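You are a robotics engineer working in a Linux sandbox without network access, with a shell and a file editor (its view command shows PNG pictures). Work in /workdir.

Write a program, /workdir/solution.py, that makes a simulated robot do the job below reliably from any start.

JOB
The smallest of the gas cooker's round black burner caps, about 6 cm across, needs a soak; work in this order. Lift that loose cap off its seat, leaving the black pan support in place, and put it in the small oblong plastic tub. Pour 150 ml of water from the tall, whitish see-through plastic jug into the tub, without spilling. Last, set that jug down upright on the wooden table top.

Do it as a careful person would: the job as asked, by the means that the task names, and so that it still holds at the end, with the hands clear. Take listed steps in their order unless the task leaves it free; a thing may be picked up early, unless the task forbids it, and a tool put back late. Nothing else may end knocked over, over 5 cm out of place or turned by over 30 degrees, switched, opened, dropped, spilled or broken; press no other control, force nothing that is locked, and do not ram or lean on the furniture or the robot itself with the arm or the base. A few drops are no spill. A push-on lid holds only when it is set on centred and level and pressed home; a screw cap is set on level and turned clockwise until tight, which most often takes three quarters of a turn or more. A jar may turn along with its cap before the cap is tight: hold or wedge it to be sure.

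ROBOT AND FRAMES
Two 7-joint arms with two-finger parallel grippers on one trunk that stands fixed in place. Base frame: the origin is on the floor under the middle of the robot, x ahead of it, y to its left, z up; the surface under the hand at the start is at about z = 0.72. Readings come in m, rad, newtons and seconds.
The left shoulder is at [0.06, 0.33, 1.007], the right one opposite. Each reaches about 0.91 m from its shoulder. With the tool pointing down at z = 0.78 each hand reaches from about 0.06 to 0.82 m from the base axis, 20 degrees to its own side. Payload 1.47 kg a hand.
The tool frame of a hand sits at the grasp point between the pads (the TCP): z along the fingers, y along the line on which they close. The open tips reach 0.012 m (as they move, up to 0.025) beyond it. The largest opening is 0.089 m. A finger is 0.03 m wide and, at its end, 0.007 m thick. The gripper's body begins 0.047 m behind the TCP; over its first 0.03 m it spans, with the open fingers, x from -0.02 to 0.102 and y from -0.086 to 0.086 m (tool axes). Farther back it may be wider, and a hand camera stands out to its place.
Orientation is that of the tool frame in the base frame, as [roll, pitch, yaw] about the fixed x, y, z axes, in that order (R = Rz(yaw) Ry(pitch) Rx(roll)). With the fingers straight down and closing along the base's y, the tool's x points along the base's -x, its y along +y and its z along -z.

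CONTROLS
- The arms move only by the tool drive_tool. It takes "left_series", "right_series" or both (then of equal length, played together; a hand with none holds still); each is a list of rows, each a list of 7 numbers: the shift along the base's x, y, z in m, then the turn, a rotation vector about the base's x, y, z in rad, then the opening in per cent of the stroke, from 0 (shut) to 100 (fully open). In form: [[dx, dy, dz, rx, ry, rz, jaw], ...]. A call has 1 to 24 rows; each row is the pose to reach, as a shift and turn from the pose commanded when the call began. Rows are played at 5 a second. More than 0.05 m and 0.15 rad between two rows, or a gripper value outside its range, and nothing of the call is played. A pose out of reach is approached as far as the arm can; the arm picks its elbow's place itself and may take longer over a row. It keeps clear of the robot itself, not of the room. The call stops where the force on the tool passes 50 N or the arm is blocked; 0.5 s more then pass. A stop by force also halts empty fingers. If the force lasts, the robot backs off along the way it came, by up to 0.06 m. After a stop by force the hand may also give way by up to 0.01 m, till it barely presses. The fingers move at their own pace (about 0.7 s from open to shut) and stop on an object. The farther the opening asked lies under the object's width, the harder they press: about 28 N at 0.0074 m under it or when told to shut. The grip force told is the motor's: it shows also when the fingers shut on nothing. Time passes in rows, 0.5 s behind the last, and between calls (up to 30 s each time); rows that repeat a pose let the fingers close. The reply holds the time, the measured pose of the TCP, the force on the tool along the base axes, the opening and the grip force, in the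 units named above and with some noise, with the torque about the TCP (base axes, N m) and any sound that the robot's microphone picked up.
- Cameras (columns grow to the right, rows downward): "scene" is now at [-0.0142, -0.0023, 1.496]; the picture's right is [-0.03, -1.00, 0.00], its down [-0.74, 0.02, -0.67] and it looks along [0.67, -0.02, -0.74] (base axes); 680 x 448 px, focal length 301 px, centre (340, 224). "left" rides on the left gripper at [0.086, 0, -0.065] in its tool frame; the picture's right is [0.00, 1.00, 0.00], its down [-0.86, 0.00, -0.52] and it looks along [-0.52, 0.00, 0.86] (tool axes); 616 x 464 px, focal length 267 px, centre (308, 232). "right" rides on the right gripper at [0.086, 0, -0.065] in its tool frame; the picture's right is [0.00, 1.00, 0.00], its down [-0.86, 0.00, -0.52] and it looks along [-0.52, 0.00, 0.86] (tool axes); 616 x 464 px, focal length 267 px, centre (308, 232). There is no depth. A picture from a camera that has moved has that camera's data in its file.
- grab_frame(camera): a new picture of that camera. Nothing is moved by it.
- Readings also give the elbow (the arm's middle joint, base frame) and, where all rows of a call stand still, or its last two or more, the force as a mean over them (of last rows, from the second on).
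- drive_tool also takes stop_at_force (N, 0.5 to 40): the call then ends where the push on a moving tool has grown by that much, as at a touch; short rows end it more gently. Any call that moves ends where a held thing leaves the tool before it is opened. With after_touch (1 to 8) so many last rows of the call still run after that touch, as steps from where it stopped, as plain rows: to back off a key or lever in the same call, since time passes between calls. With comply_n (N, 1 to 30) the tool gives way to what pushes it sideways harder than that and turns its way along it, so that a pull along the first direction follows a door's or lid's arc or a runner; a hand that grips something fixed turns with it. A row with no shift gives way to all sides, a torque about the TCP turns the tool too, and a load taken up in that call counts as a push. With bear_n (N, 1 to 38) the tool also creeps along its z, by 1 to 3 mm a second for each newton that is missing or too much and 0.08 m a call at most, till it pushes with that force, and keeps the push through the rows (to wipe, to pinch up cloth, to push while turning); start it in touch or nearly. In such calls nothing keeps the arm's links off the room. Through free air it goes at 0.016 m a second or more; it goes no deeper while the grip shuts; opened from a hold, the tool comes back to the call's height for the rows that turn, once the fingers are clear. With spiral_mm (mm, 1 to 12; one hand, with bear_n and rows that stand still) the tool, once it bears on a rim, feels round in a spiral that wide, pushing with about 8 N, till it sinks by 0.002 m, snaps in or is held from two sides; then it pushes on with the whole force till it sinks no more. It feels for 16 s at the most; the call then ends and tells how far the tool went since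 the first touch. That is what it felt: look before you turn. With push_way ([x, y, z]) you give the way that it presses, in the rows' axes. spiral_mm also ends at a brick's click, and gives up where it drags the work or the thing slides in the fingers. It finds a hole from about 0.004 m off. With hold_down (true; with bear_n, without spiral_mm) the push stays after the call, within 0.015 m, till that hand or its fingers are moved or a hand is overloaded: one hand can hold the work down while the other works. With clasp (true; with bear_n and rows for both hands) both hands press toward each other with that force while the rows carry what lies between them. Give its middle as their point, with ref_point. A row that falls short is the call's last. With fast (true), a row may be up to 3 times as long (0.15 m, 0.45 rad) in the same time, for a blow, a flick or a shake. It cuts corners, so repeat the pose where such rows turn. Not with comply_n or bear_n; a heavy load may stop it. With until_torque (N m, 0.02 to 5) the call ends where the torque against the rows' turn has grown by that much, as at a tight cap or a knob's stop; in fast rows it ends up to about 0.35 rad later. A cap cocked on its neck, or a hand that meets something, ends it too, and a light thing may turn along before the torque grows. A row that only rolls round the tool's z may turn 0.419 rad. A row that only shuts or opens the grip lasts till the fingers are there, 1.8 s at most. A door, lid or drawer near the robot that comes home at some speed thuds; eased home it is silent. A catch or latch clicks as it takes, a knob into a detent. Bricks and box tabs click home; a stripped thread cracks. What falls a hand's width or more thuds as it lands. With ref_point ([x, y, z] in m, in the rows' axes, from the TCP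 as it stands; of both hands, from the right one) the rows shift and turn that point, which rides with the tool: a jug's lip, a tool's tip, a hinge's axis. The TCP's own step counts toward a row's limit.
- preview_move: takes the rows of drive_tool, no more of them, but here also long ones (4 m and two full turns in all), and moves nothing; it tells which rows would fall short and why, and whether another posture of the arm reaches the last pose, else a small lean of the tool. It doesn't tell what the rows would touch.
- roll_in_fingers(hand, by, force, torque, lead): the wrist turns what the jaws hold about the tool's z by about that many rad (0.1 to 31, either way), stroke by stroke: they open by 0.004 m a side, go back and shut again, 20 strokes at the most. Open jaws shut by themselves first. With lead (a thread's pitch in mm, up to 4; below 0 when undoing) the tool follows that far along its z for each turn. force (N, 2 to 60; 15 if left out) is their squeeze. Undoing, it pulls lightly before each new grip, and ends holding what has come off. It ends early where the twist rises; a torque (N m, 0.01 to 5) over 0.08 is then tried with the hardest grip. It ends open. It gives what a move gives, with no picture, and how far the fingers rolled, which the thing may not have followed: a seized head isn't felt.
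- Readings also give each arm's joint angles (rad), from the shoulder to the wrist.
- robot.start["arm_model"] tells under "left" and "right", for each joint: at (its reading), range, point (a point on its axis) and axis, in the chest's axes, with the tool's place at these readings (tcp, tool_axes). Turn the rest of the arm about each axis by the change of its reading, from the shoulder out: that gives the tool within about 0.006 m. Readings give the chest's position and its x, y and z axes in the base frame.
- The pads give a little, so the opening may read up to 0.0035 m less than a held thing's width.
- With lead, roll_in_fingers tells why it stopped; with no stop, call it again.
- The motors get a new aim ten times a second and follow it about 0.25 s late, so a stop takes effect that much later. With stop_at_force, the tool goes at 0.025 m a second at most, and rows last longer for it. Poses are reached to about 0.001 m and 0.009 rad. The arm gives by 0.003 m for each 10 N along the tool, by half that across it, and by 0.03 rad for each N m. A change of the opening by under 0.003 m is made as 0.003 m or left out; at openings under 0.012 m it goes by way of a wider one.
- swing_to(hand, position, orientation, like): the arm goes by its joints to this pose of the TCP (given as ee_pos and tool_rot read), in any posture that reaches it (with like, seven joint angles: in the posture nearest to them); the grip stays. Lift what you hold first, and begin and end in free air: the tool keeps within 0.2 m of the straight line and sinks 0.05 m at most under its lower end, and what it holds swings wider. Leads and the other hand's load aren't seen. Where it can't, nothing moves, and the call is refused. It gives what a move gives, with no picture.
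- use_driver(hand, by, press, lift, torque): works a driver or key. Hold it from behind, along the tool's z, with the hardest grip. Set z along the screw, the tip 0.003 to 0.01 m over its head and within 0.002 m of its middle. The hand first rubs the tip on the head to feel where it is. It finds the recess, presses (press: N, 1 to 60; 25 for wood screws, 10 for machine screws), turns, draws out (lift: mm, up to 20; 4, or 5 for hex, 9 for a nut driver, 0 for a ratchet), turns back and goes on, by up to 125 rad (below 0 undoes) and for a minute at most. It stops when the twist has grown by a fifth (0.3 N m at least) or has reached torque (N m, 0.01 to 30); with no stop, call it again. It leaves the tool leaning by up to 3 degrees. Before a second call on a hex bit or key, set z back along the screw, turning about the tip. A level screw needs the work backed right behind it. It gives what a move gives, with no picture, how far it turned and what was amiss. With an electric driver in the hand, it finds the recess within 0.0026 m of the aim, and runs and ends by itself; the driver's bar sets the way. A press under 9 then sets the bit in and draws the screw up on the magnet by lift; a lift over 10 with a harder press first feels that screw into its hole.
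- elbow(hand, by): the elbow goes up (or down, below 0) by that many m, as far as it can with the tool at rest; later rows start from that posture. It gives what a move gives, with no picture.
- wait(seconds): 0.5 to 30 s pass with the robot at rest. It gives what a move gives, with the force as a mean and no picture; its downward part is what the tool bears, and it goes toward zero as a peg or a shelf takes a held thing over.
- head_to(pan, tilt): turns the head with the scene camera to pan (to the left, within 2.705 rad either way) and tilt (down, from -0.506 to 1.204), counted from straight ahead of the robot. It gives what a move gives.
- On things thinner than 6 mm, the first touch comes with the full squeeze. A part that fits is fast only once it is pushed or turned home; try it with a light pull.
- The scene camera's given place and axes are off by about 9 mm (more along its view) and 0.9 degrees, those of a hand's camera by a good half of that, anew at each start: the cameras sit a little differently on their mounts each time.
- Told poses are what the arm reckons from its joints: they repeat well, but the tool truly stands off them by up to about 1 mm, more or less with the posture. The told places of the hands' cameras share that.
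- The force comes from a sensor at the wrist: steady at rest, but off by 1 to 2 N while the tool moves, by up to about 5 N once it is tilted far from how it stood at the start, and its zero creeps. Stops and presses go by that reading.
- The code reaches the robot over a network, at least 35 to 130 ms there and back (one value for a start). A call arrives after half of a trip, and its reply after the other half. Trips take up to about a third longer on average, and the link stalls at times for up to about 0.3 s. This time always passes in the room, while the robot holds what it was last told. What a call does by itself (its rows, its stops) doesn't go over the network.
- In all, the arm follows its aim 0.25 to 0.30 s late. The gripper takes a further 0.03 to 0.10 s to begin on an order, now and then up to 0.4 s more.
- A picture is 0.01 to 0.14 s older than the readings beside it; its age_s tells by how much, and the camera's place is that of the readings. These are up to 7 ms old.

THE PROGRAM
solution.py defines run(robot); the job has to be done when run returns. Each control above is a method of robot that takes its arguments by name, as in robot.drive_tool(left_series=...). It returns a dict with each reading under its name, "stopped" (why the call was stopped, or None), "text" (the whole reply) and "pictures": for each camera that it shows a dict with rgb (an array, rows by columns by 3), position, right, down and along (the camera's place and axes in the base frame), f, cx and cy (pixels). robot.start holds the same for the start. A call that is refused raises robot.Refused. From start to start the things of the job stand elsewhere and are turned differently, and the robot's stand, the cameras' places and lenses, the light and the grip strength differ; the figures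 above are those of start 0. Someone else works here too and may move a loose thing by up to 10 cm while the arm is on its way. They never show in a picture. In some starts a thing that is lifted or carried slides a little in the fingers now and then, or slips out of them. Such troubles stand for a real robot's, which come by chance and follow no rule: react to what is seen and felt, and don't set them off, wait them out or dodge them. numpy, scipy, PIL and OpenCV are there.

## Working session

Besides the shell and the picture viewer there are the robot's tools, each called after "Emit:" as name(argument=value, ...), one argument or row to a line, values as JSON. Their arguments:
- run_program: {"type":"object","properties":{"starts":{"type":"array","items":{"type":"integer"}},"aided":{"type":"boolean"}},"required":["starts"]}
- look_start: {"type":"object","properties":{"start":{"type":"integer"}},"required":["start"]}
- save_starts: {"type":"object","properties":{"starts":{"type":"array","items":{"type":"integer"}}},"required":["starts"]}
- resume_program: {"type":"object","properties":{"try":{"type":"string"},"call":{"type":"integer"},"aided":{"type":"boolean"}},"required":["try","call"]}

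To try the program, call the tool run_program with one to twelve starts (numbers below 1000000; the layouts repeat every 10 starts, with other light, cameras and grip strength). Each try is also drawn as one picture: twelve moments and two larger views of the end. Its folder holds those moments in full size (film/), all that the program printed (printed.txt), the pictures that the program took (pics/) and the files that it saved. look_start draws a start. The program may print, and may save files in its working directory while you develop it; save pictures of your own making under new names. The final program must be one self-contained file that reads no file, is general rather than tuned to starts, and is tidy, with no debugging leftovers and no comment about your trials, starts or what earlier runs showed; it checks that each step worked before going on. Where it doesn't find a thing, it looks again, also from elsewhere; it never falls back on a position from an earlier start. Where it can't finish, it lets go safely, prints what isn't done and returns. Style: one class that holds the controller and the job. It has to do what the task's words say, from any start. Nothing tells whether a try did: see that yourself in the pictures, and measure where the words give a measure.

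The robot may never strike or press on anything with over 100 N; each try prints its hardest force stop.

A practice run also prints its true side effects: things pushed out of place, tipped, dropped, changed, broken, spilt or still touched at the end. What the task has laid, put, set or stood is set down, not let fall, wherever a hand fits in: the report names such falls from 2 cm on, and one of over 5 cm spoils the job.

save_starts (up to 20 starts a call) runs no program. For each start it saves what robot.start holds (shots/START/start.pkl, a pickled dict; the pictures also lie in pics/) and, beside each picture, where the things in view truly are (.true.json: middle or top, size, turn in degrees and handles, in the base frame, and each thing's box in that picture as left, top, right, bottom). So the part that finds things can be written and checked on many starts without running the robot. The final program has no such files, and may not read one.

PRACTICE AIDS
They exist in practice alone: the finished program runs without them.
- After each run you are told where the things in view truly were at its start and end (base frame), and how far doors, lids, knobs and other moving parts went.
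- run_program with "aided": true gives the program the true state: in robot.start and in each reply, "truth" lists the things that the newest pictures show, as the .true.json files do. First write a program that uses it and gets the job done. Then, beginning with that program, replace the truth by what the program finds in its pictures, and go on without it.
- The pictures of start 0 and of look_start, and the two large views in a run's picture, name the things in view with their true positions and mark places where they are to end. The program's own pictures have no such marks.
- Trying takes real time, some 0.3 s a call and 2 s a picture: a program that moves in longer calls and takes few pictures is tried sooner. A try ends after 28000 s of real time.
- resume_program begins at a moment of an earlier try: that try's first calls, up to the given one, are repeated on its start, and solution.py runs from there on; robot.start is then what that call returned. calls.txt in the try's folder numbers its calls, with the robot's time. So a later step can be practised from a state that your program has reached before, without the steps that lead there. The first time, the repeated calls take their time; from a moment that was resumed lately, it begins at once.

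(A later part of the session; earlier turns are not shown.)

Emit:
run_program(
  starts=[30,31,32,33,34,35,36,37,38,39],
  aided=true,
)

```text
start 30: the program ran to its end; ended at 173 s after 116 calls; force stops 0; side effects: none; picture: runs/013_start30/film.png
truly, at the start (base frame, m): small burner cap middle [0.701, -0.112, 0.83], turned 180.0 degrees; clear plastic tub middle [0.382, 0.004, 0.741], turned 163.0 degrees; plastic jug middle [0.62, 0.027, 0.937], turned -4.0 degrees; back left ring knob middle [0.567, 0.085, 0.767], turned to 0.0 degrees (shut 0.0, open 160.0); front left ring knob middle [0.567, 0.195, 0.767], turned to 0.0 degrees (shut 0.0, open 160.0); back right ring knob middle [0.567, -0.05, 0.767], turned to 0.0 degrees (shut 0.0, open 160.0); large burner cap middle [0.708, 0.151, 0.83], turned 180.0 degrees; front right ring knob middle [0.567, -0.16, 0.767], turned to 0.0 degrees (shut 0.0, open 160.0)
truly, at the end (base frame, m): clear plastic tub middle [0.382, 0.004, 0.741], turned 163.0 degrees; plastic jug middle [0.437, 0.189, 0.826], turned -10.0 degrees; milk jug middle [0.565, 0.635, 0.77], turned -80.0 degrees; front right ring knob middle [0.567, -0.16, 0.767], turned to 0.0 degrees (shut 0.0, open 160.0); bowl of boiled managu middle [0.655, 0.45, 0.76], turned 180.0 degrees; right table drawer middle [0.434, 0.48, 0.616], slid to -0.0 (shut 0.0, open 0.32); oven mitt middle [0.655, -0.677, 0.954]; front left ring knob middle [0.567, 0.195, 0.767], turned to 0.0 degrees (shut 0.0, open 160.0); salt dish middle [0.685, 0.63, 0.743], turned 180.0 degrees
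truly, parts that move: back left ring knob turns from 0 (shut) to 160 (open) degrees: 0 at the start, 0 to 0 on the way, 0 at the end; front left ring knob turns from 0 (shut) to 160 (open) degrees: 0 at the start, 0 to 0 on the way, 0 at the end; back right ring knob turns from 0 (shut) to 160 (open) degrees: 0 at the start, 0 to 0 on the way, 0 at the end; front right ring knob turns from 0 (shut) to 160 (open) degrees: 0 at the start, 0 to 0 on the way, 0 at the end; right table drawer slides from 0 (shut) to 320 (open) mm: -0 at the start, -0 to -0 on the way, -0 at the end
[  86.1] < take_jug  END volume 333.66462793068297 opening 0.0155
[ 162.4] END set-down weight 368.5 volume 193.6
Done: the cap soaks in 150 ml and the jug stands on the table.
[ 172.5] END real 810 s cpu 23

start 31: the program ran to its end; ended at 194 s after 123 calls; force stops 0; side effects: none; picture: runs/013_start31/film.png
truly, at the start (base frame, m): small burner cap middle [0.701, -0.062, 0.83], turned 180.0 degrees; clear plastic tub middle [0.285, 0.04, 0.741], turned -142.0 degrees; plastic jug middle [0.62, 0.077, 0.937], turned -4.0 degrees; back left ring knob middle [0.567, 0.135, 0.767], turned to 0.0 degrees (shut 0.0, open 160.0); front right ring knob middle [0.567, -0.11, 0.767], turned to 0.0 degrees (shut 0.0, open 160.0); front left ring knob middle [0.567, 0.245, 0.767], turned to 0.0 degrees (shut 0.0, open 160.0); back right ring knob middle [0.567, 0.0, 0.767], turned to 0.0 degrees (shut 0.0, open 160.0); large burner cap middle [0.708, 0.201, 0.83], turned 180.0 degrees
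truly, at the end (base frame, m): clear plastic tub middle [0.285, 0.04, 0.741], turned -142.0 degrees; plastic jug middle [0.444, 0.139, 0.826], turned -18.0 degrees; milk jug middle [0.565, 0.685, 0.77], turned -80.0 degrees; bowl of boiled managu middle [0.655, 0.5, 0.76], turned 180.0 degrees; oven mitt middle [0.655, -0.627, 0.954]; front left ring knob middle [0.567, 0.245, 0.767], turned to 0.0 degrees (shut 0.0, open 160.0); front right ring knob middle [0.567, -0.11, 0.767], turned to 0.0 degrees (shut 0.0, open 160.0); right table drawer middle [0.434, 0.53, 0.616], slid to -0.0 (shut 0.0, open 0.32)
truly, parts that move: back left ring knob turns from 0 (shut) to 160 (open) degrees: 0 at the start, 0 to 0 on the way, 0 at the end; front right ring knob turns from 0 (shut) to 160 (open) degrees: 0 at the start, 0 to 0 on the way, 0 at the end; front left ring knob turns from 0 (shut) to 160 (open) degrees: 0 at the start, 0 to 0 on the way, 0 at the end; back right ring knob turns from 0 (shut) to 160 (open) degrees: 0 at the start, 0 to 0 on the way, 0 at the end; right table drawer slides from 0 (shut) to 320 (open) mm: -0 at the start, -0 to -0 on the way, -0 at the end
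[  86.2] < take_jug  END volume 406.03975535168183 opening 0.0155
[ 178.9] END set-down weight 421.5 volume 253.9
Done: the cap soaks in 153 ml and the jug stands on the table.
[ 191.4] END real 866 s cpu 26

start 32: the program did not end by itself; ended at 167 s after 124 calls; force stops 0; side effects: jug is still touched; picture: runs/013_start32/film.png
truly, at the start (base frame, m): small burner cap middle [0.701, -0.012, 0.83], turned 180.0 degrees; clear plastic tub middle [0.447, 0.44, 0.741], turned -34.0 degrees; plastic jug middle [0.62, 0.127, 0.937], turned -4.0 degrees; work table top [0.711, 0.69, 0.72], turned 180.0 degrees; back right ring knob middle [0.567, 0.05, 0.767], turned to 0.0 degrees (shut 0.0, open 160.0); front right ring knob middle [0.567, -0.06, 0.767], turned to 0.0 degrees (shut 0.0, open 160.0)
truly, at the end (base frame, m): clear plastic tub middle [0.448, 0.44, 0.741], turned -34.0 degrees; plastic jug middle [0.294, 0.414, 0.875], turned 11.0 degrees; oven mitt middle [0.655, -0.577, 0.954]; front left ring knob middle [0.567, 0.295, 0.767], turned to 0.0 degrees (shut 0.0, open 160.0); right table drawer middle [0.434, 0.58, 0.616], slid to -0.0 (shut 0.0, open 0.32); back left ring knob middle [0.567, 0.185, 0.767], turned to 0.0 degrees (shut 0.0, open 160.0); front right ring knob middle [0.567, -0.06, 0.767], turned to 0.0 degrees (shut 0.0, open 160.0)
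truly, parts that move: back right ring knob turns from 0 (shut) to 160 (open) degrees: 0 at the start, 0 to 0 on the way, 0 at the end; front right ring knob turns from 0 (shut) to 160 (open) degrees: 0 at the start, 0 to 0 on the way, 0 at the end; front left ring knob turns from 0 (shut) to 160 (open) degrees: 0 at the start, 0 to 0 on the way, 0 at the end; back left ring knob turns from 0 (shut) to 160 (open) degrees: 0 at the start, 0 to 0 on the way, 0 at the end; right table drawer slides from 0 (shut) to 320 (open) mm: -0 at the start, -0 to -0 on the way, -0 at the end
[ 131.2] < take_jug  END volume 374.4393476044852 opening 0.0156

start 33: the program ran to its end; ended at 171 s after 120 calls; force stops 0; side effects: none; picture: runs/013_start33/film.png
truly, at the start (base frame, m): small burner cap middle [0.701, -0.062, 0.83], turned 180.0 degrees; clear plastic tub middle [0.366, 0.089, 0.741], turned -56.0 degrees; plastic jug middle [0.62, 0.077, 0.937], turned -4.0 degrees; front left ring knob middle [0.567, 0.245, 0.767], turned to 0.0 degrees (shut 0.0, open 160.0); back left ring knob middle [0.567, 0.135, 0.767], turned to 0.0 degrees (shut 0.0, open 160.0); large burner cap middle [0.708, 0.201, 0.83], turned 180.0 degrees; front right ring knob middle [0.567, -0.11, 0.767], turned to 0.0 degrees (shut 0.0, open 160.0); back right ring knob middle [0.567, 0.0, 0.767], turned to 0.0 degrees (shut 0.0, open 160.0)
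truly, at the end (base frame, m): clear plastic tub middle [0.366, 0.09, 0.741], turned -56.0 degrees; plastic jug middle [0.452, 0.257, 0.826], turned 1.0 degrees; milk jug middle [0.565, 0.685, 0.77], turned -80.0 degrees; bowl of boiled managu middle [0.655, 0.5, 0.76], turned 180.0 degrees; oven mitt middle [0.655, -0.627, 0.954]; front left ring knob middle [0.567, 0.245, 0.767], turned to 0.0 degrees (shut 0.0, open 160.0); front right ring knob middle [0.567, -0.11, 0.767], turned to 0.0 degrees (shut 0.0, open 160.0); right table drawer middle [0.434, 0.53, 0.616], slid to -0.0 (shut 0.0, open 0.32)
truly, parts that move: front left ring knob turns from 0 (shut) to 160 (open) degrees: 0 at the start, 0 to 0 on the way, 0 at the end; back left ring knob turns from 0 (shut) to 160 (open) degrees: 0 at the start, 0 to 0 on the way, 0 at the end; front right ring knob turns from 0 (shut) to 160 (open) degrees: 0 at the start, 0 to 0 on the way, 0 at the end; back right ring knob turns from 0 (shut) to 160 (open) degrees: 0 at the start, 0 to 0 on the way, 0 at the end; right table drawer slides from 0 (shut) to 320 (open) mm: -0 at the start, -0 to -0 on the way, -0 at the end
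[  84.2] < take_jug  END volume 406.03975535168195 opening 0.0156
[ 161.2] END set-down weight 406.2 volume 254.1
Done: the cap soaks in 151 ml and the jug stands on the table.
[ 170.8] END real 822 s cpu 27

start 34: the program ran to its end; ended at 188 s after 117 calls; force stops 0; side effects: none; picture: runs/013_start34/film.png
truly, at the start (base frame, m): small burner cap middle [0.701, -0.062, 0.83], turned 180.0 degrees; clear plastic tub middle [0.468, 0.169, 0.741], turned 161.0 degrees; plastic jug middle [0.62, 0.077, 0.937], turned -4.0 degrees; oven mitt middle [0.655, -0.627, 0.954]; front left ring knob middle [0.567, 0.245, 0.767], turned to 0.0 degrees (shut 0.0, open 160.0); purple basin middle [0.724, -0.803, 0.993], turned 180.0 degrees; back left ring knob middle [0.567, 0.135, 0.767], turned to 0.0 degrees (shut 0.0, open 160.0)
truly, at the end (base frame, m): clear plastic tub middle [0.468, 0.169, 0.741], turned 161.0 degrees; plastic jug middle [0.357, 0.011, 0.826], turned -40.0 degrees; milk jug middle [0.565, 0.685, 0.77], turned -80.0 degrees; bowl of boiled managu middle [0.655, 0.5, 0.76], turned 180.0 degrees; oven mitt middle [0.655, -0.627, 0.954]; front left ring knob middle [0.567, 0.245, 0.767], turned to 0.0 degrees (shut 0.0, open 160.0); front right ring knob middle [0.567, -0.11, 0.767], turned to 0.0 degrees (shut 0.0, open 160.0); right table drawer middle [0.434, 0.53, 0.616], slid to -0.0 (shut 0.0, open 0.32)
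truly, parts that move: front left ring knob turns from 0 (shut) to 160 (open) degrees: 0 at the start, 0 to 0 on the way, 0 at the end; back left ring knob turns from 0 (shut) to 160 (open) degrees: 0 at the start, 0 to 0 on the way, 0 at the end; right table drawer slides from 0 (shut) to 320 (open) mm: -0 at the start, -0 to -0 on the way, -0 at the end; front right ring knob turns from 0 (shut) to 160 (open) degrees: 0 at the start, 0 to 0 on the way, 0 at the end; back right ring knob turns from 0 (shut) to 160 (open) degrees: 0 at the start, 0 to 0 on the way, 0 at the end
[  57.2] < take_jug  END volume 395.84607543323136 opening 0.0156
[  93.2] < take_jug  END volume 395.84607543323136 opening 0.0160
[ 175.2] END set-down weight 435.8 volume 262.2
Done: the cap soaks in 155 ml and the jug stands on the table.
[ 185.4] END real 875 s cpu 26

start 35: the program ran to its end; ended at 189 s after 124 calls; force stops 0; side effects: none; picture: runs/013_start35/film.png
truly, at the start (base frame, m): small burner cap middle [0.701, -0.062, 0.83], turned 180.0 degrees; clear plastic tub middle [0.273, -0.133, 0.741], turned -26.0 degrees; plastic jug middle [0.62, 0.077, 0.937], turned -4.0 degrees; front right ring knob middle [0.567, -0.11, 0.767], turned to 0.0 degrees (shut 0.0, open 160.0); back left ring knob middle [0.567, 0.135, 0.767], turned to 0.0 degrees (shut 0.0, open 160.0); back right ring knob middle [0.567, 0.0, 0.767], turned to 0.0 degrees (shut 0.0, open 160.0)
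truly, at the end (base frame, m): clear plastic tub middle [0.273, -0.133, 0.741], turned -26.0 degrees; plastic jug middle [0.424, 0.127, 0.826], turned -19.0 degrees; milk jug middle [0.565, 0.685, 0.77], turned -80.0 degrees; bowl of boiled managu middle [0.655, 0.5, 0.76], turned 180.0 degrees; oven mitt middle [0.655, -0.627, 0.954]; front left ring knob middle [0.567, 0.245, 0.767], turned to 0.0 degrees (shut 0.0, open 160.0); front right ring knob middle [0.567, -0.11, 0.767], turned to 0.0 degrees (shut 0.0, open 160.0); right table drawer middle [0.434, 0.53, 0.616], slid to -0.0 (shut 0.0, open 0.32)
truly, parts that move: front right ring knob turns from 0 (shut) to 160 (open) degrees: 0 at the start, 0 to 0 on the way, 0 at the end; back left ring knob turns from 0 (shut) to 160 (open) degrees: 0 at the start, 0 to 0 on the way, 0 at the end; back right ring knob turns from 0 (shut) to 160 (open) degrees: 0 at the start, 0 to 0 on the way, 0 at the end; front left ring knob turns from 0 (shut) to 160 (open) degrees: 0 at the start, 0 to 0 on the way, 0 at the end; right table drawer slides from 0 (shut) to 320 (open) mm: -0 at the start, -0 to -0 on the way, -0 at the end
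[  84.1] < take_jug  END volume 397.8848114169215 opening 0.0156
[ 178.2] END set-down weight 406.7 volume 242.7
Done: the cap soaks in 153 ml and the jug stands on the table.
[ 188.5] END real 886 s cpu 25

start 36: the program ran to its end; ended at 165 s after 114 calls; force stops 0; side effects: none; picture: runs/013_start36/film.png
truly, at the start (base frame, m): small burner cap middle [0.751, -0.062, 0.83], turned 180.0 degrees; clear plastic tub middle [0.494, 0.083, 0.741], turned 45.0 degrees; plastic jug middle [0.67, 0.077, 0.937], turned -4.0 degrees; front right ring knob middle [0.617, -0.11, 0.767], turned to 0.0 degrees (shut 0.0, open 160.0); back right ring knob middle [0.617, 0.0, 0.767], turned to 0.0 degrees (shut 0.0, open 160.0)
truly, at the end (base frame, m): clear plastic tub middle [0.494, 0.083, 0.741], turned 45.0 degrees; plastic jug middle [0.332, 0.221, 0.826], turned -39.0 degrees; milk jug middle [0.615, 0.685, 0.77], turned -80.0 degrees; bowl of boiled managu middle [0.705, 0.5, 0.76], turned 180.0 degrees; right table drawer middle [0.484, 0.53, 0.616], slid to -0.0 (shut 0.0, open 0.32); front left ring knob middle [0.617, 0.245, 0.767], turned to 0.0 degrees (shut 0.0, open 160.0); oven mitt middle [0.705, -0.627, 0.954]; front right ring knob middle [0.617, -0.11, 0.767], turned to 0.0 degrees (shut 0.0, open 160.0)
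truly, parts that move: front right ring knob turns from 0 (shut) to 160 (open) degrees: 0 at the start, 0 to 0 on the way, 0 at the end; back right ring knob turns from 0 (shut) to 160 (open) degrees: 0 at the start, 0 to 0 on the way, 0 at the end; right table drawer slides from 0 (shut) to 320 (open) mm: -0 at the start, -0 to -0 on the way, -0 at the end; front left ring knob turns from 0 (shut) to 160 (open) degrees: 0 at the start, 0 to 0 on the way, 0 at the end; back left ring knob turns from 0 (shut) to 160 (open) degrees: 0 at the start, 0 to 0 on the way, 0 at the end
[  87.6] < take_jug  END volume 309.1997961264016 opening 0.0156
[ 153.8] END set-down weight 344.5 volume 179.8
Done: the cap soaks in 150 ml and the jug stands on the table.
[ 164.6] END real 809 s cpu 33

start 37: the program ran to its end; ended at 210 s after 133 calls; force stops 0; side effects: none; picture: runs/013_start37/film.png
truly, at the start (base frame, m): small burner cap middle [0.701, -0.112, 0.83], turned 180.0 degrees; clear plastic tub middle [0.477, 0.024, 0.741], turned -122.0 degrees; plastic jug middle [0.62, 0.027, 0.937], turned -4.0 degrees; front left ring knob middle [0.567, 0.195, 0.767], turned to 0.0 degrees (shut 0.0, open 160.0); back left ring knob middle [0.567, 0.085, 0.767], turned to 0.0 degrees (shut 0.0, open 160.0); large burner cap middle [0.708, 0.151, 0.83], turned 180.0 degrees; back right ring knob middle [0.567, -0.05, 0.767], turned to 0.0 degrees (shut 0.0, open 160.0); front right ring knob middle [0.567, -0.16, 0.767], turned to 0.0 degrees (shut 0.0, open 160.0)
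truly, at the end (base frame, m): clear plastic tub middle [0.477, 0.024, 0.741], turned -122.0 degrees; plastic jug middle [0.388, 0.213, 0.826], turned -19.0 degrees; milk jug middle [0.565, 0.635, 0.77], turned -80.0 degrees; front right ring knob middle [0.567, -0.16, 0.767], turned to 0.0 degrees (shut 0.0, open 160.0); bowl of boiled managu middle [0.655, 0.45, 0.76], turned 180.0 degrees; right table drawer middle [0.434, 0.48, 0.616], slid to -0.0 (shut 0.0, open 0.32); oven mitt middle [0.655, -0.677, 0.954]; front left ring knob middle [0.567, 0.195, 0.767], turned to 0.0 degrees (shut 0.0, open 160.0); salt dish middle [0.685, 0.63, 0.743], turned 180.0 degrees
truly, parts that move: front left ring knob turns from 0 (shut) to 160 (open) degrees: 0 at the start, 0 to 0 on the way, 0 at the end; back left ring knob turns from 0 (shut) to 160 (open) degrees: 0 at the start, 0 to 0 on the way, 0 at the end; back right ring knob turns from 0 (shut) to 160 (open) degrees: 0 at the start, 0 to 0 on the way, 0 at the end; front right ring knob turns from 0 (shut) to 160 (open) degrees: 0 at the start, 0 to 0 on the way, 0 at the end; right table drawer slides from 0 (shut) to 320 (open) mm: -0 at the start, -0 to -0 on the way, -0 at the end
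[  60.7] < take_jug  END volume 410.1172273190622 opening 0.0157
[  88.5] < take_jug  END volume 410.1172273190622 opening 0.0157
[ 199.3] END set-down weight 423.0 volume 267.1
Done: the cap soaks in 153 ml and the jug stands on the table.
[ 209.6] END real 978 s cpu 27

start 38: the program ran to its end; ended at 190 s after 124 calls; force stops 0; side effects: none; picture: runs/013_start38/film.png
truly, at the start (base frame, m): small burner cap middle [0.701, -0.062, 0.83], turned 180.0 degrees; clear plastic tub middle [0.378, -0.048, 0.741], turned 116.0 degrees; plastic jug middle [0.62, 0.077, 0.937], turned -4.0 degrees; back left ring knob middle [0.567, 0.135, 0.767], turned to 0.0 degrees (shut 0.0, open 160.0); front left ring knob middle [0.567, 0.245, 0.767], turned to 0.0 degrees (shut 0.0, open 160.0); back right ring knob middle [0.567, 0.0, 0.767], turned to 0.0 degrees (shut 0.0, open 160.0)
truly, at the end (base frame, m): clear plastic tub middle [0.378, -0.048, 0.741], turned 116.0 degrees; plastic jug middle [0.433, 0.142, 0.826], turned -22.0 degrees; milk jug middle [0.565, 0.685, 0.77], turned -80.0 degrees; bowl of boiled managu middle [0.655, 0.5, 0.76], turned 180.0 degrees; oven mitt middle [0.655, -0.627, 0.954]; front left ring knob middle [0.567, 0.245, 0.767], turned to 0.0 degrees (shut 0.0, open 160.0); front right ring knob middle [0.567, -0.11, 0.767], turned to 0.0 degrees (shut 0.0, open 160.0); right table drawer middle [0.434, 0.53, 0.616], slid to -0.0 (shut 0.0, open 0.32)
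truly, parts that move: back left ring knob turns from 0 (shut) to 160 (open) degrees: 0 at the start, 0 to 0 on the way, 0 at the end; front left ring knob turns from 0 (shut) to 160 (open) degrees: 0 at the start, 0 to 0 on the way, 0 at the end; back right ring knob turns from 0 (shut) to 160 (open) degrees: 0 at the start, 0 to 0 on the way, 0 at the end; right table drawer slides from 0 (shut) to 320 (open) mm: -0 at the start, -0 to -0 on the way, -0 at the end; front right ring knob turns from 0 (shut) to 160 (open) degrees: 0 at the start, 0 to 0 on the way, 0 at the end
[  86.5] < take_jug  END volume 371.3812436289501 opening 0.0156
[ 178.8] END set-down weight 349.6 volume 208.3
Done: the cap soaks in 146 ml and the jug stands on the table.
[ 189.7] END real 880 s cpu 25

start 39: the program ran to its end; ended at 221 s after 180 calls; force stops 0; side effects: jug tipped; jug is still touched; picture: runs/013_start39/film.png
truly, at the start (base frame, m): small burner cap middle [0.701, -0.112, 0.83], turned 180.0 degrees; clear plastic tub middle [0.493, 0.039, 0.741], turned 177.0 degrees; plastic jug middle [0.62, 0.027, 0.937], turned -4.0 degrees; front right ring knob middle [0.567, -0.16, 0.767], turned to 0.0 degrees (shut 0.0, open 160.0); back right ring knob middle [0.567, -0.05, 0.767], turned to 0.0 degrees (shut 0.0, open 160.0)
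truly, at the end (base frame, m): clear plastic tub middle [0.493, 0.039, 0.741], turned 177.0 degrees; plastic jug middle [0.434, 0.536, 0.941], turned 9.0 degrees; milk jug middle [0.565, 0.635, 0.77], turned -80.0 degrees; front right ring knob middle [0.567, -0.16, 0.767], turned to 0.0 degrees (shut 0.0, open 160.0); bowl of boiled managu middle [0.655, 0.45, 0.76], turned 180.0 degrees; right table drawer middle [0.434, 0.48, 0.616], slid to -0.0 (shut 0.0, open 0.32); oven mitt middle [0.655, -0.677, 0.954]; front left ring knob middle [0.567, 0.195, 0.767], turned to 0.0 degrees (shut 0.0, open 160.0); salt dish middle [0.685, 0.63, 0.743], turned 180.0 degrees
truly, parts that move: front right ring knob turns from 0 (shut) to 160 (open) degrees: 0 at the start, 0 to 0 on the way, 0 at the end; back right ring knob turns from 0 (shut) to 160 (open) degrees: 0 at the start, 0 to 0 on the way, 0 at the end; right table drawer slides from 0 (shut) to 320 (open) mm: -0 at the start, -0 to -0 on the way, -0 at the end; front left ring knob turns from 0 (shut) to 160 (open) degrees: 0 at the start, 0 to 0 on the way, 0 at the end; back left ring knob turns from 0 (shut) to 160 (open) degrees: 0 at the start, 0 to 0 on the way, 0 at the end
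[  32.1] STOPPED 29 drive_tool stopped in row 6 (right hand): the held thing left the tool; the commanded pose is now the measured one [0.2, -0.1, 0.3
Trouble in putting the cap in the tub: the right arm was stopped: stopped in row 6 (right hand): the held thing left the tool; the commanded pose is now the measured one
Trouble in putting the cap in the tub: the left hand fell short of its aim
[  98.3] < take_jug  END volume 328.5677879714577 opening 0.0156
[ 131.8] < take_jug  END volume 328.5677879714577 opening 0.0156
Trouble in standing the jug on the table: the jug's handle is not between the fingers
Trouble in standing the jug on the table: the jug is not seen standing on the table
Trouble in standing the jug on the table: the jug is not seen standing on the table
Trouble in standing the jug on the table: the jug is not seen standing on the table
Trouble in standing the jug on the table: the jug is not seen standing on the table
Trouble in standing the jug on the table: the jug is not seen standing on the table
Trouble in standing the jug on the table: the jug is not seen standing on the table
Trouble in standing the jug on the table: the jug is not seen standing on the table
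Trouble in standing the jug on the table: the jug is not seen standing on the table
Trouble in standing the jug on the table: the jug is not seen standing on the table
Trouble in standing the jug on the table: the jug is not seen standing on the table
Trouble in standing the jug on the table: the jug is not seen standing on the table
Trouble in standing the jug on the table: the jug is not seen standing on the table
Trouble in standing the jug on the table: the jug is not seen standing on the table
Trouble in standing the jug on the table: the jug is not seen standing on the table
Not done: standing the jug on the table.
[ 211.5] END real 1052 s cpu 28
```

```bash
cd /workdir && ls runs/013_start32 runs/013_start39; cat runs/013_start32/printed.txt | tail -5; tail -12 runs/013_start32/calls.txt | cut -c1-250; grep -v "search\|  fit" runs/013_start39/dev.txt | cut -c1-220 | sed -n 1,400p | grep -n "" | sed -n 30,220p
```

```text
runs/013_start32:
calls.txt
film
film.png
pics
printed.txt
solution.py

runs/013_start39:
calls.txt
dev.txt
film
film.png
log.pkl
pics
printed.txt
solution.py
[ 131.2] < take_jug  END volume 374.4393476044852 opening 0.0156
113 152.7 s wait
114 155.2 s drive_tool
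115 157.3 s wait
116 157.4 s grab_frame
117 157.5 s grab_frame
118 159.9 s drive_tool
119 160.0 s grab_frame
120 160.1 s grab_frame
121 160.2 s grab_frame
122 163.0 s drive_tool
123 164.1 s wait
124 167.1 s drive_tool
30:[  23.8] < approach_cap  
31:[  23.8] > hover call 23 right
32:[  23.8] > clear_jug_from call 23 right 0.012
33:[  23.8] < clear_jug_from  
34:[  23.8] > roll_toward call 23 right (0.7008 -0.1122 0.8259 y138.0 t-180.0)
35:[  23.8] < roll_toward  L[ 0.95 -1.14 -1.66  2.06  0.35  1.58 -1.7 ] R[ 0.08  0.71  0.32  1.16 -0.21  1.31  1.16]
36:[  25.8] < hover  
37:[  25.8] > refine_cap call 25 0.05
38:[  25.8] < refine_cap  (0.7014 -0.1128 0.8266 y-0.0 t-0.0) cap [ 0.701 -0.112  0.83 ] y180.0 t0 tub [0.493  tool [ 0.7009 -0.1118  0.8921]
39:[  25.8] > close_on_cap call 25 right
40:[  27.3] > feel call 26 right (0.7014 -0.1128 0.8405 y138.0 t-180.0)
41:[  30.4] < feel False 
42:[  32.1] STOPPED 29 drive_tool stopped in row 6 (right hand): the held thing left the tool; the commanded pose is now the measured one [0.2, -0.1, 0.3] [0.3, -0.1, 0.0]
43:[  33.9] ! close_on_cap RuntimeError('the right arm was stopped: stopped in row 6 (right hand): the held thing left the tool; the commanded pose is now the measured one') L[ 0.95 -1.14 -1.66  2.06  0.35  1.58 -1.7 ] R[ 0
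44:[  33.9] ! take_cap RuntimeError('the right arm was stopped: stopped in row 6 (right hand): the held thing left the tool; the commanded pose is now the measured one') L[ 0.95 -1.14 -1.66  2.06  0.35  1.58 -1.7 ] R[ 0.16 
45:[  33.9] ! cap_into_tub RuntimeError('the right arm was stopped: stopped in row 6 (right hand): the held thing left the tool; the commanded pose is now the measured one') L[ 0.95 -1.14 -1.66  2.06  0.35  1.58 -1.7 ] R[ 0
46:[  33.9] > cap_into_tub call 29
47:[  33.9] > park call 29 right
48:[  41.1] < park  L[ 0.95 -1.14 -1.66  2.06  0.35  1.58 -1.7 ] R[-0.3  -0.62  0.15  2.41  0.09  1.35  1.38]
49:[  41.1] > park call 32 left
50:[  41.1] < park  L[ 0.95 -1.14 -1.66  2.06  0.35  1.58 -1.7 ] R[-0.3  -0.62  0.15  2.41  0.09  1.35  1.38]
51:[  41.1] > find_tub call 32
52:[  41.1] < find_tub True (0.4909 0.0366 0.7205 y-2.2 t-0.0) cap [ 0.7   -0.112  0.83 ] y-174.0 t0 tub [0.493 0.039 0.741] y177.0 t0 jug [0.62  0.027 0.937] y-4.0 t0
53:[  42.6] > take_cap call 36
54:[  42.6] > approach_cap call 36 right
55:[  42.6]    sight jug 37_scene (0.6377 0.0247 0.8310 y0.9 t0.0)
56:[  42.6] > clear_jug_from call 37 right
57:[  42.6] < clear_jug_from  
58:[  42.6] > roll_toward call 37 right (0.7008 -0.1122 0.8959 y138.0 t-180.0)
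59:[  44.1] < roll_toward  L[ 0.95 -1.14 -1.66  2.06  0.35  1.58 -1.7 ] R[-0.1  -0.62  0.    2.41  0.    1.35  0.63]
60:[  47.5] > refine_cap call 40 0.11
61:[  47.5] < refine_cap  (0.6997 -0.1115 0.8257 y-0.0 t-0.0) cap [ 0.7   -0.112  0.83 ] y-174.0 t0 tub [0.493 tool [ 0.6863 -0.1521  0.9354]
62:[  47.5] < approach_cap  
63:[  47.5] > hover call 40 right
64:[  47.5] > clear_jug_from call 40 right 0.012
65:[  47.5] < clear_jug_from  
66:[  47.5] > roll_toward call 40 right (0.6997 -0.1115 0.8257 y138.0 t-180.0)
67:[  47.5] < roll_toward  L[ 0.95 -1.14 -1.66  2.06  0.35  1.58 -1.7 ] R[ 0.09  0.7   0.3   1.16 -0.2   1.31  1.11]
68:[  49.5] < hover  
69:[  49.5] > refine_cap call 42 0.05
70:[  49.5] < refine_cap  (0.7001 -0.1125 0.8261 y-0.0 t-0.0) cap [ 0.7   -0.112  0.83 ] y-174.0 t0 tub [0.493 tool [ 0.6997 -0.1113  0.8929]
71:[  49.5] > close_on_cap call 42 right
72:[  50.9] > feel call 43 right (0.7001 -0.1125 0.8400 y138.0 t-180.0)
73:[  53.9] < feel False 
74:[  62.7] < close_on_cap  (0.7001 -0.1125 0.8261 y-0.0 t-0.0) cap [ 0.421 -0.144  0.784] y138.0 t0 tub [0.493  tool [ 0.4205 -0.1433  0.7936]
75:[  62.7] < take_cap  L[ 0.95 -1.14 -1.66  2.06  0.35  1.58 -1.7 ] R[ 0.27  0.12  0.2   2.48 -0.05  0.55  2.09]
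76:[  62.7] > deliver_cap call 48
77:[  62.7] > bring_cap call 48 (0.4909 0.0366 0.7205 y-22.2 t-180.0)
78:[  62.7]    sight jug 49_scene (0.6378 0.0247 0.8310 y0.8 t0.0)
79:[  62.7] > clear_jug_from call 49 right
80:[  62.7] > take_jug call 49
81:[  62.7] > park call 49 left
82:[  62.7] < park  L[ 0.95 -1.14 -1.66  2.06  0.35  1.58 -1.7 ] R[ 0.27  0.12  0.2   2.48 -0.05  0.55  2.09]
83:[  62.7]    sight jug 50_scene (0.6379 0.0249 0.8310 y-4.4 t0.0)
84:[  69.5] ! take_jug RuntimeError('the left hand fell short of its aim') L[ 2.91 -2.02 -1.36  2.38 -0.22 -1.66 -2.03] R[ 0.28  0.12  0.2   2.48 -0.05  0.55  2.09]
85:[  69.5] ! clear_jug_from RuntimeError('the left hand fell short of its aim') L[ 2.91 -2.02 -1.36  2.38 -0.22 -1.66 -2.03] R[ 0.28  0.12  0.2   2.48 -0.05  0.55  2.09]
86:[  69.5] ! bring_cap RuntimeError('the left hand fell short of its aim') L[ 2.91 -2.02 -1.36  2.38 -0.22 -1.66 -2.03] R[ 0.28  0.12  0.2   2.48 -0.05  0.55  2.09]
87:[  69.5] ! deliver_cap RuntimeError('the left hand fell short of its aim') L[ 2.91 -2.02 -1.36  2.38 -0.22 -1.66 -2.03] R[ 0.28  0.12  0.2   2.48 -0.05  0.55  2.09]
88:[  69.5] ! cap_into_tub RuntimeError('the left hand fell short of its aim') L[ 2.91 -2.02 -1.36  2.38 -0.22 -1.66 -2.03] R[ 0.28  0.12  0.2   2.48 -0.05  0.55  2.09]
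89:[  69.5] > cap_into_tub call 54
90:[  69.5] > deliver_cap call 54
91:[  69.5] > bring_cap call 54 (0.4909 0.0366 0.7205 y-22.2 t-180.0)
92:[  74.1] > clear_jug_from call 61 right
93:[  74.1] > take_jug call 61
94:[  74.1] > park call 61 left
95:[  80.3] < park  L[ 0.95 -1.14 -1.67  2.05  0.35  1.58 -1.7 ] R[ 0.27  0.12  0.2   2.48 -0.05  0.55  2.09]
96:[  80.3]    sight jug 66_scene (0.6363 0.0248 0.8310 y0.1 t0.0)
97:[  90.2] > feel call 74 left (0.5331 0.0324 0.9836 y89.7 t-90.0)
98:[  93.2] < feel False 
99:[  98.3] > watch_jug call 78
100:[  98.3] < watch_jug  in hand (-0.0051 0.0001 -0.0026 y-0.8 t2.1)
101:[  98.3] < take_jug  END volume 328.5677879714577 opening 0.0156
102:[  98.3] > carry_jug call 79 (0.4600 0.5000 0.8700 y11.5 t8.6)
103:[ 104.3] < carry_jug  L[ 0.93 -1.19 -1.64  2.07  0.31  1.55 -1.7 ] R[ 0.28  0.12  0.2   2.48 -0.05  0.55  2.09]
104:[ 104.3] < clear_jug_from  
105:[ 105.3] > roll_toward call 82 right (0.4909 0.0366 0.7205 y-22.2 t-180.0)
106:[ 109.1] < roll_toward  L[ 0.93 -1.19 -1.64  2.07  0.31  1.55 -1.7 ] R[-0.18  0.14  0.64  2.48 -0.16  0.54 -2.17]
107:[ 111.3] < bring_cap  L[ 0.93 -1.19 -1.64  2.07  0.31  1.55 -1.7 ] R[ 0.22  0.62  0.55  1.81 -0.42  0.83 -1.77]
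108:[ 111.3] > find_tub call 85
109:[ 111.3] < find_tub True (0.4923 0.0385 0.7185 y-3.0 t-0.0) cap [0.492 0.036 0.784] y26.0 t0 tub [0.493 0.039 0.741] y177.0 t0 jug [0.458 0.503 0.975] y10.0 t8
110:[ 111.3] > lay_cap call 87 (0.4923 0.0385 0.7205 y-22.2 t-180.0)
111:[ 112.8] > feel call 88 right (0.4923 0.0385 0.7664 y-22.2 t-180.0)
112:[ 114.4] < feel False 
113:[ 114.4] > feel call 89 right (0.4923 0.0385 0.7284 y-22.2 t-180.0)
114:[ 117.0] touch 91 drive_tool stopped in row 4 (right hand): the [-0.1, -0.3, -4.7] [-0.2, 0.2, 0.1]
115:[ 118.3] < feel True 
116:[ 121.1] < lay_cap  L[ 0.93 -1.19 -1.64  2.07  0.31  1.55 -1.7 ] R[ 0.22  0.6   0.56  1.8  -0.41  0.86 -1.78]
117:[ 121.1] < deliver_cap  
118:[ 121.1] > park call 93 right
119:[ 131.8] < park  L[ 0.93 -1.19 -1.64  2.07  0.31  1.55 -1.7 ] R[-0.32 -0.62  0.17  2.4   0.1   1.35  1.37]
120:[ 131.8] > find_tub call 96
121:[ 131.8] < find_tub True (0.4923 0.0385 0.7185 y-3.0 t-0.0) cap [0.493 0.039 0.729] y23.0 t0 tub [0.493 0.039 0.741] y177.0 t0 jug [0.458 0.503 0.975] y10.0 t8
122:[ 131.8] > cap_in_tub call 98
123:[ 131.8] < cap_in_tub True 
124:[ 131.8] < cap_into_tub  
125:[ 131.8] > pour call 99
126:[ 131.8] > take_jug call 99
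127:[ 131.8] < take_jug  END volume 328.5677879714577 opening 0.0156
128:[ 131.8] > find_tub call 99
129:[ 131.8] < find_tub True (0.4923 0.0385 0.7185 y-3.0 t-0.0) cap [0.493 0.039 0.729] y23.0 t0 tub [0.493 0.039 0.741] y177.0 t0 jug [0.458 0.503 0.975] y10.0 t8
130:[ 131.8] > face_tub call 101
131:[ 131.8] PREVIEW 102 every row is in reach
132:[ 131.8] > carry_jug call 102 (0.3869 0.0994 0.8004 y-30.0 t8.0)
133:[ 137.5] < carry_jug  L[ 1.61 -1.16 -1.7   2.49  0.32  1.21 -1.89] R[-0.32 -0.62  0.17  2.4   0.1   1.35  1.37]
134:[ 137.5] < face_tub  
135:[ 137.5] > watch_jug call 104
136:[ 137.5] < watch_jug  in hand (-0.0058 0.0036 -0.0055 y-5.8 t2.2)
137:[ 137.5] > find_tub call 105
138:[ 137.5] < find_tub True (0.4923 0.0385 0.7185 y-3.0 t-0.0) cap [0.493 0.039 0.729] y23.0 t0 tub [0.493 0.039 0.741] y177.0 t0 jug [0.386 0.104 0.904] y-35.0 t8
139:[ 137.5] > read_water call 107
140:[ 137.5] > tip_to call 107 0.6108652381980153
141:[ 139.9] < tip_to  L[ 1.66 -1.   -1.71  2.44  0.43  1.28 -1.52] R[-0.32 -0.62  0.17  2.4   0.1   1.35  1.37]
142:[ 142.0] > watch_jug call 109
143:[ 142.0] < watch_jug  in hand (-0.0056 0.0038 -0.0051 y-6.2 t2.2)
144:[ 142.0]    WATER view 110_left seen 330.18748129711264 window 239..419 free 330.18748129711264
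145:[ 142.0] < read_water  volume 330.2 tare 184.6 poured 0.0 crest 0.00
146:[ 142.0] > dispense call 111 130.0
147:[ 142.0] > tip_to call 111 1.1967848885477133
148:[ 144.5] < tip_to  L[ 2.   -0.9  -1.89  2.23  0.52  1.28 -1.03] R[-0.32 -0.62  0.17  2.4   0.1   1.35  1.37]
149:[ 144.5] > watch_jug call 112
150:[ 144.5] < watch_jug  in hand (-0.0048 0.0039 -0.0047 y-6.2 t1.8)
151:[ 144.5] > find_tub call 113
152:[ 144.5] < find_tub True (0.4923 0.0385 0.7185 y-3.0 t-0.0) cap [0.493 0.039 0.729] y23.0 t0 tub [0.493 0.039 0.741] y177.0 t0 jug [0.374 0.124 0.841] y-33.0 t68
153:[ 144.5] > tip_to call 115 1.3674458138517036
154:[ 148.6] < tip_to  L[ 2.13 -0.9  -1.94  2.12  0.54  1.31 -0.83] R[-0.32 -0.62  0.17  2.4   0.1   1.35  1.37]
155:[ 152.9] < dispense  expected 201.6
156:[ 152.9] > read_water call 117
157:[ 152.9] > tip_to call 117 0.6108652381980153
158:[ 155.6] < tip_to  L[ 1.66 -1.   -1.72  2.44  0.43  1.28 -1.52] R[-0.32 -0.62  0.17  2.4   0.1   1.35  1.37]
159:[ 157.7] > watch_jug call 119
160:[ 157.7] < watch_jug  in hand (-0.0052 0.0039 -0.0048 y-6.2 t2.0)
161:[ 157.7]    WATER view 120_left seen None window 147..237 free None
162:[ 157.7]    WATER view 120_left seen None window 147..237 free None
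163:[ 157.7]    WATER view 120_left seen None window 147..237 free None
164:[ 157.7]    WATER view 120_left seen None window 147..237 free None
165:[ 157.7]    WATER view 120_left seen None window 147..237 free None
166:[ 157.7] < read_water  volume 192.5 tare 175.5 poured 137.7 crest -0.34
167:[ 157.7] > dispense call 125 12.306825547395249
168:[ 157.7] > tip_to call 125 1.272821401911163
169:[ 162.6] < tip_to  L[ 2.06 -0.91 -1.93  2.19  0.53  1.28 -0.96] R[-0.32 -0.62  0.17  2.4   0.1   1.35  1.37]
170:[ 162.6] > watch_jug call 126
171:[ 162.6] < watch_jug  in hand (-0.0048 0.0040 -0.0047 y-6.9 t1.8)
172:[ 162.6] > find_tub call 127
173:[ 162.6] < find_tub True (0.4923 0.0385 0.7185 y-3.0 t-0.0) cap [0.493 0.039 0.729] y23.0 t0 tub [0.493 0.039 0.741] y177.0 t0 jug [0.378 0.123 0.838] y-36.0 t72
174:[ 162.6] > tip_to call 129 1.3748010283493313
175:[ 169.5] < tip_to  L[ 2.13 -0.87 -1.94  2.13  0.56  1.3  -0.84] R[-0.32 -0.62  0.17  2.4   0.1   1.35  1.37]
176:[ 172.0] < dispense  expected 180.6
177:[ 172.0] > read_water call 131
178:[ 172.0] > tip_to call 131 0.6108652381980153
179:[ 174.8] < tip_to  L[ 1.65 -0.96 -1.7   2.45  0.45  1.27 -1.53] R[-0.32 -0.62  0.17  2.4   0.1   1.35  1.37]
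180:[ 179.3] > watch_jug call 133
181:[ 179.3] < watch_jug  in hand (-0.0054 0.0044 -0.0048 y-7.0 t2.0)
182:[ 179.3]    WATER view 134_left seen 195.07717997716216 window 136..226 free 195.07717997716216
183:[ 179.3] < read_water  volume 195.1 tare 161.7 poured 135.1 crest 0.21
184:[ 179.3] > dispense call 135 14.88969868004952
185:[ 179.3] > tip_to call 135 1.2806314715969234
186:[ 182.8] < tip_to  L[ 2.07 -0.89 -1.92  2.19  0.53  1.28 -0.95] R[-0.32 -0.62  0.17  2.4   0.1   1.35  1.37]
187:[ 182.8] > watch_jug call 136
188:[ 182.8] < watch_jug  in hand (-0.0053 0.0036 -0.0049 y-8.9 t1.8)
189:[ 182.8] > find_tub call 137
190:[ 182.8] < find_tub True (0.4923 0.0385 0.7185 y-3.0 t-0.0) cap [0.493 0.039 0.729] y23.0 t0 tub [0.493 0.039 0.741] y177.0 t0 jug [0.378 0.121 0.838] y-41.0 t72
191:[ 182.8] > tip_to call 139 1.3842837297801733
192:[ 186.8] < tip_to  L[ 2.14 -0.85 -1.94  2.13  0.55  1.3  -0.82] R[-0.32 -0.62  0.17  2.4   0.1   1.35  1.37]
193:[ 188.3] < dispense  expected 180.9
194:[ 188.3] > read_water call 141
195:[ 188.3] > tip_to call 141 0.6108652381980153
196:[ 191.1] < tip_to  L[ 1.62 -0.94 -1.67  2.48  0.47  1.25 -1.53] R[-0.32 -0.62  0.17  2.4   0.1   1.35  1.37]
197:[ 193.3] > watch_jug call 143
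198:[ 193.3] < watch_jug  in hand (-0.0078 0.0131 -0.0065 y-12.7 t3.0)
199:[ 193.3]    WATER view 144_left seen 181.47906685134177 window 119..209 free 181.47906685134177
200:[ 193.3] < read_water  volume 181.5 tare 126.4 poured 148.7 crest 0.23
201:[ 193.3] < pour  
202:[ 193.3] > finish call 145
203:[ 193.3] > stand_jug call 145
204:[ 198.8] PREVIEW 147 every row is in reach
205:[ 198.8] > carry_jug call 147 (0.3900 0.2050 0.7905 y-30.0 t-0.0)
206:[ 203.4] ! carry_jug RuntimeError("the jug's handle is not between the fingers") L[ 1.19 -1.2  -1.8   2.58  0.21  1.36 -2.07] R[-0.32 -0.62  0.17  2.4   0.1   1.35  1.37]
207:[ 203.4] ! stand_jug RuntimeError("the jug's handle is not between the fingers") L[ 1.19 -1.2  -1.8   2.58  0.21  1.36 -2.07] R[-0.32 -0.62  0.17  2.4   0.1   1.35  1.37]
208:[ 203.4] ! finish RuntimeError("the jug's handle is not between the fingers") L[ 1.19 -1.2  -1.8   2.58  0.21  1.36 -2.07] R[-0.32 -0.62  0.17  2.4   0.1   1.35  1.37]
209:[ 203.4] > finish call 149
210:[ 203.4] > stand_jug call 149
211:[ 203.4] < stand_jug  L[ 1.19 -1.2  -1.8   2.58  0.21  1.36 -2.07] R[-0.32 -0.62  0.17  2.4   0.1   1.35  1.37]
212:[ 203.4] > park call 149 right
213:[ 203.4] < park  L[ 1.19 -1.2  -1.8   2.58  0.21  1.36 -2.07] R[-0.32 -0.62  0.17  2.4   0.1   1.35  1.37]
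214:[ 203.4] > park call 149 left
215:[ 211.5] < park  L[ 0.96 -1.09 -1.7   2.05  0.39  1.6  -1.74] R[-0.32 -0.62  0.17  2.4   0.1   1.35  1.37]
216:[ 211.5] ! finish RuntimeError('the jug is not seen standing on the table') L[ 0.96 -1.09 -1.7   2.05  0.39  1.6  -1.74] R[-0.32 -0.62  0.17  2.4   0.1   1.35  1.37]
217:[ 211.5] > finish call 154
218:[ 211.5] > stand_jug call 154
219:[ 211.5] < stand_jug  L[ 0.96 -1.09 -1.7   2.05  0.39  1.6  -1.74] R[-0.32 -0.62  0.17  2.4   0.1   1.35  1.37]
220:[ 211.5] > park call 154 right
```

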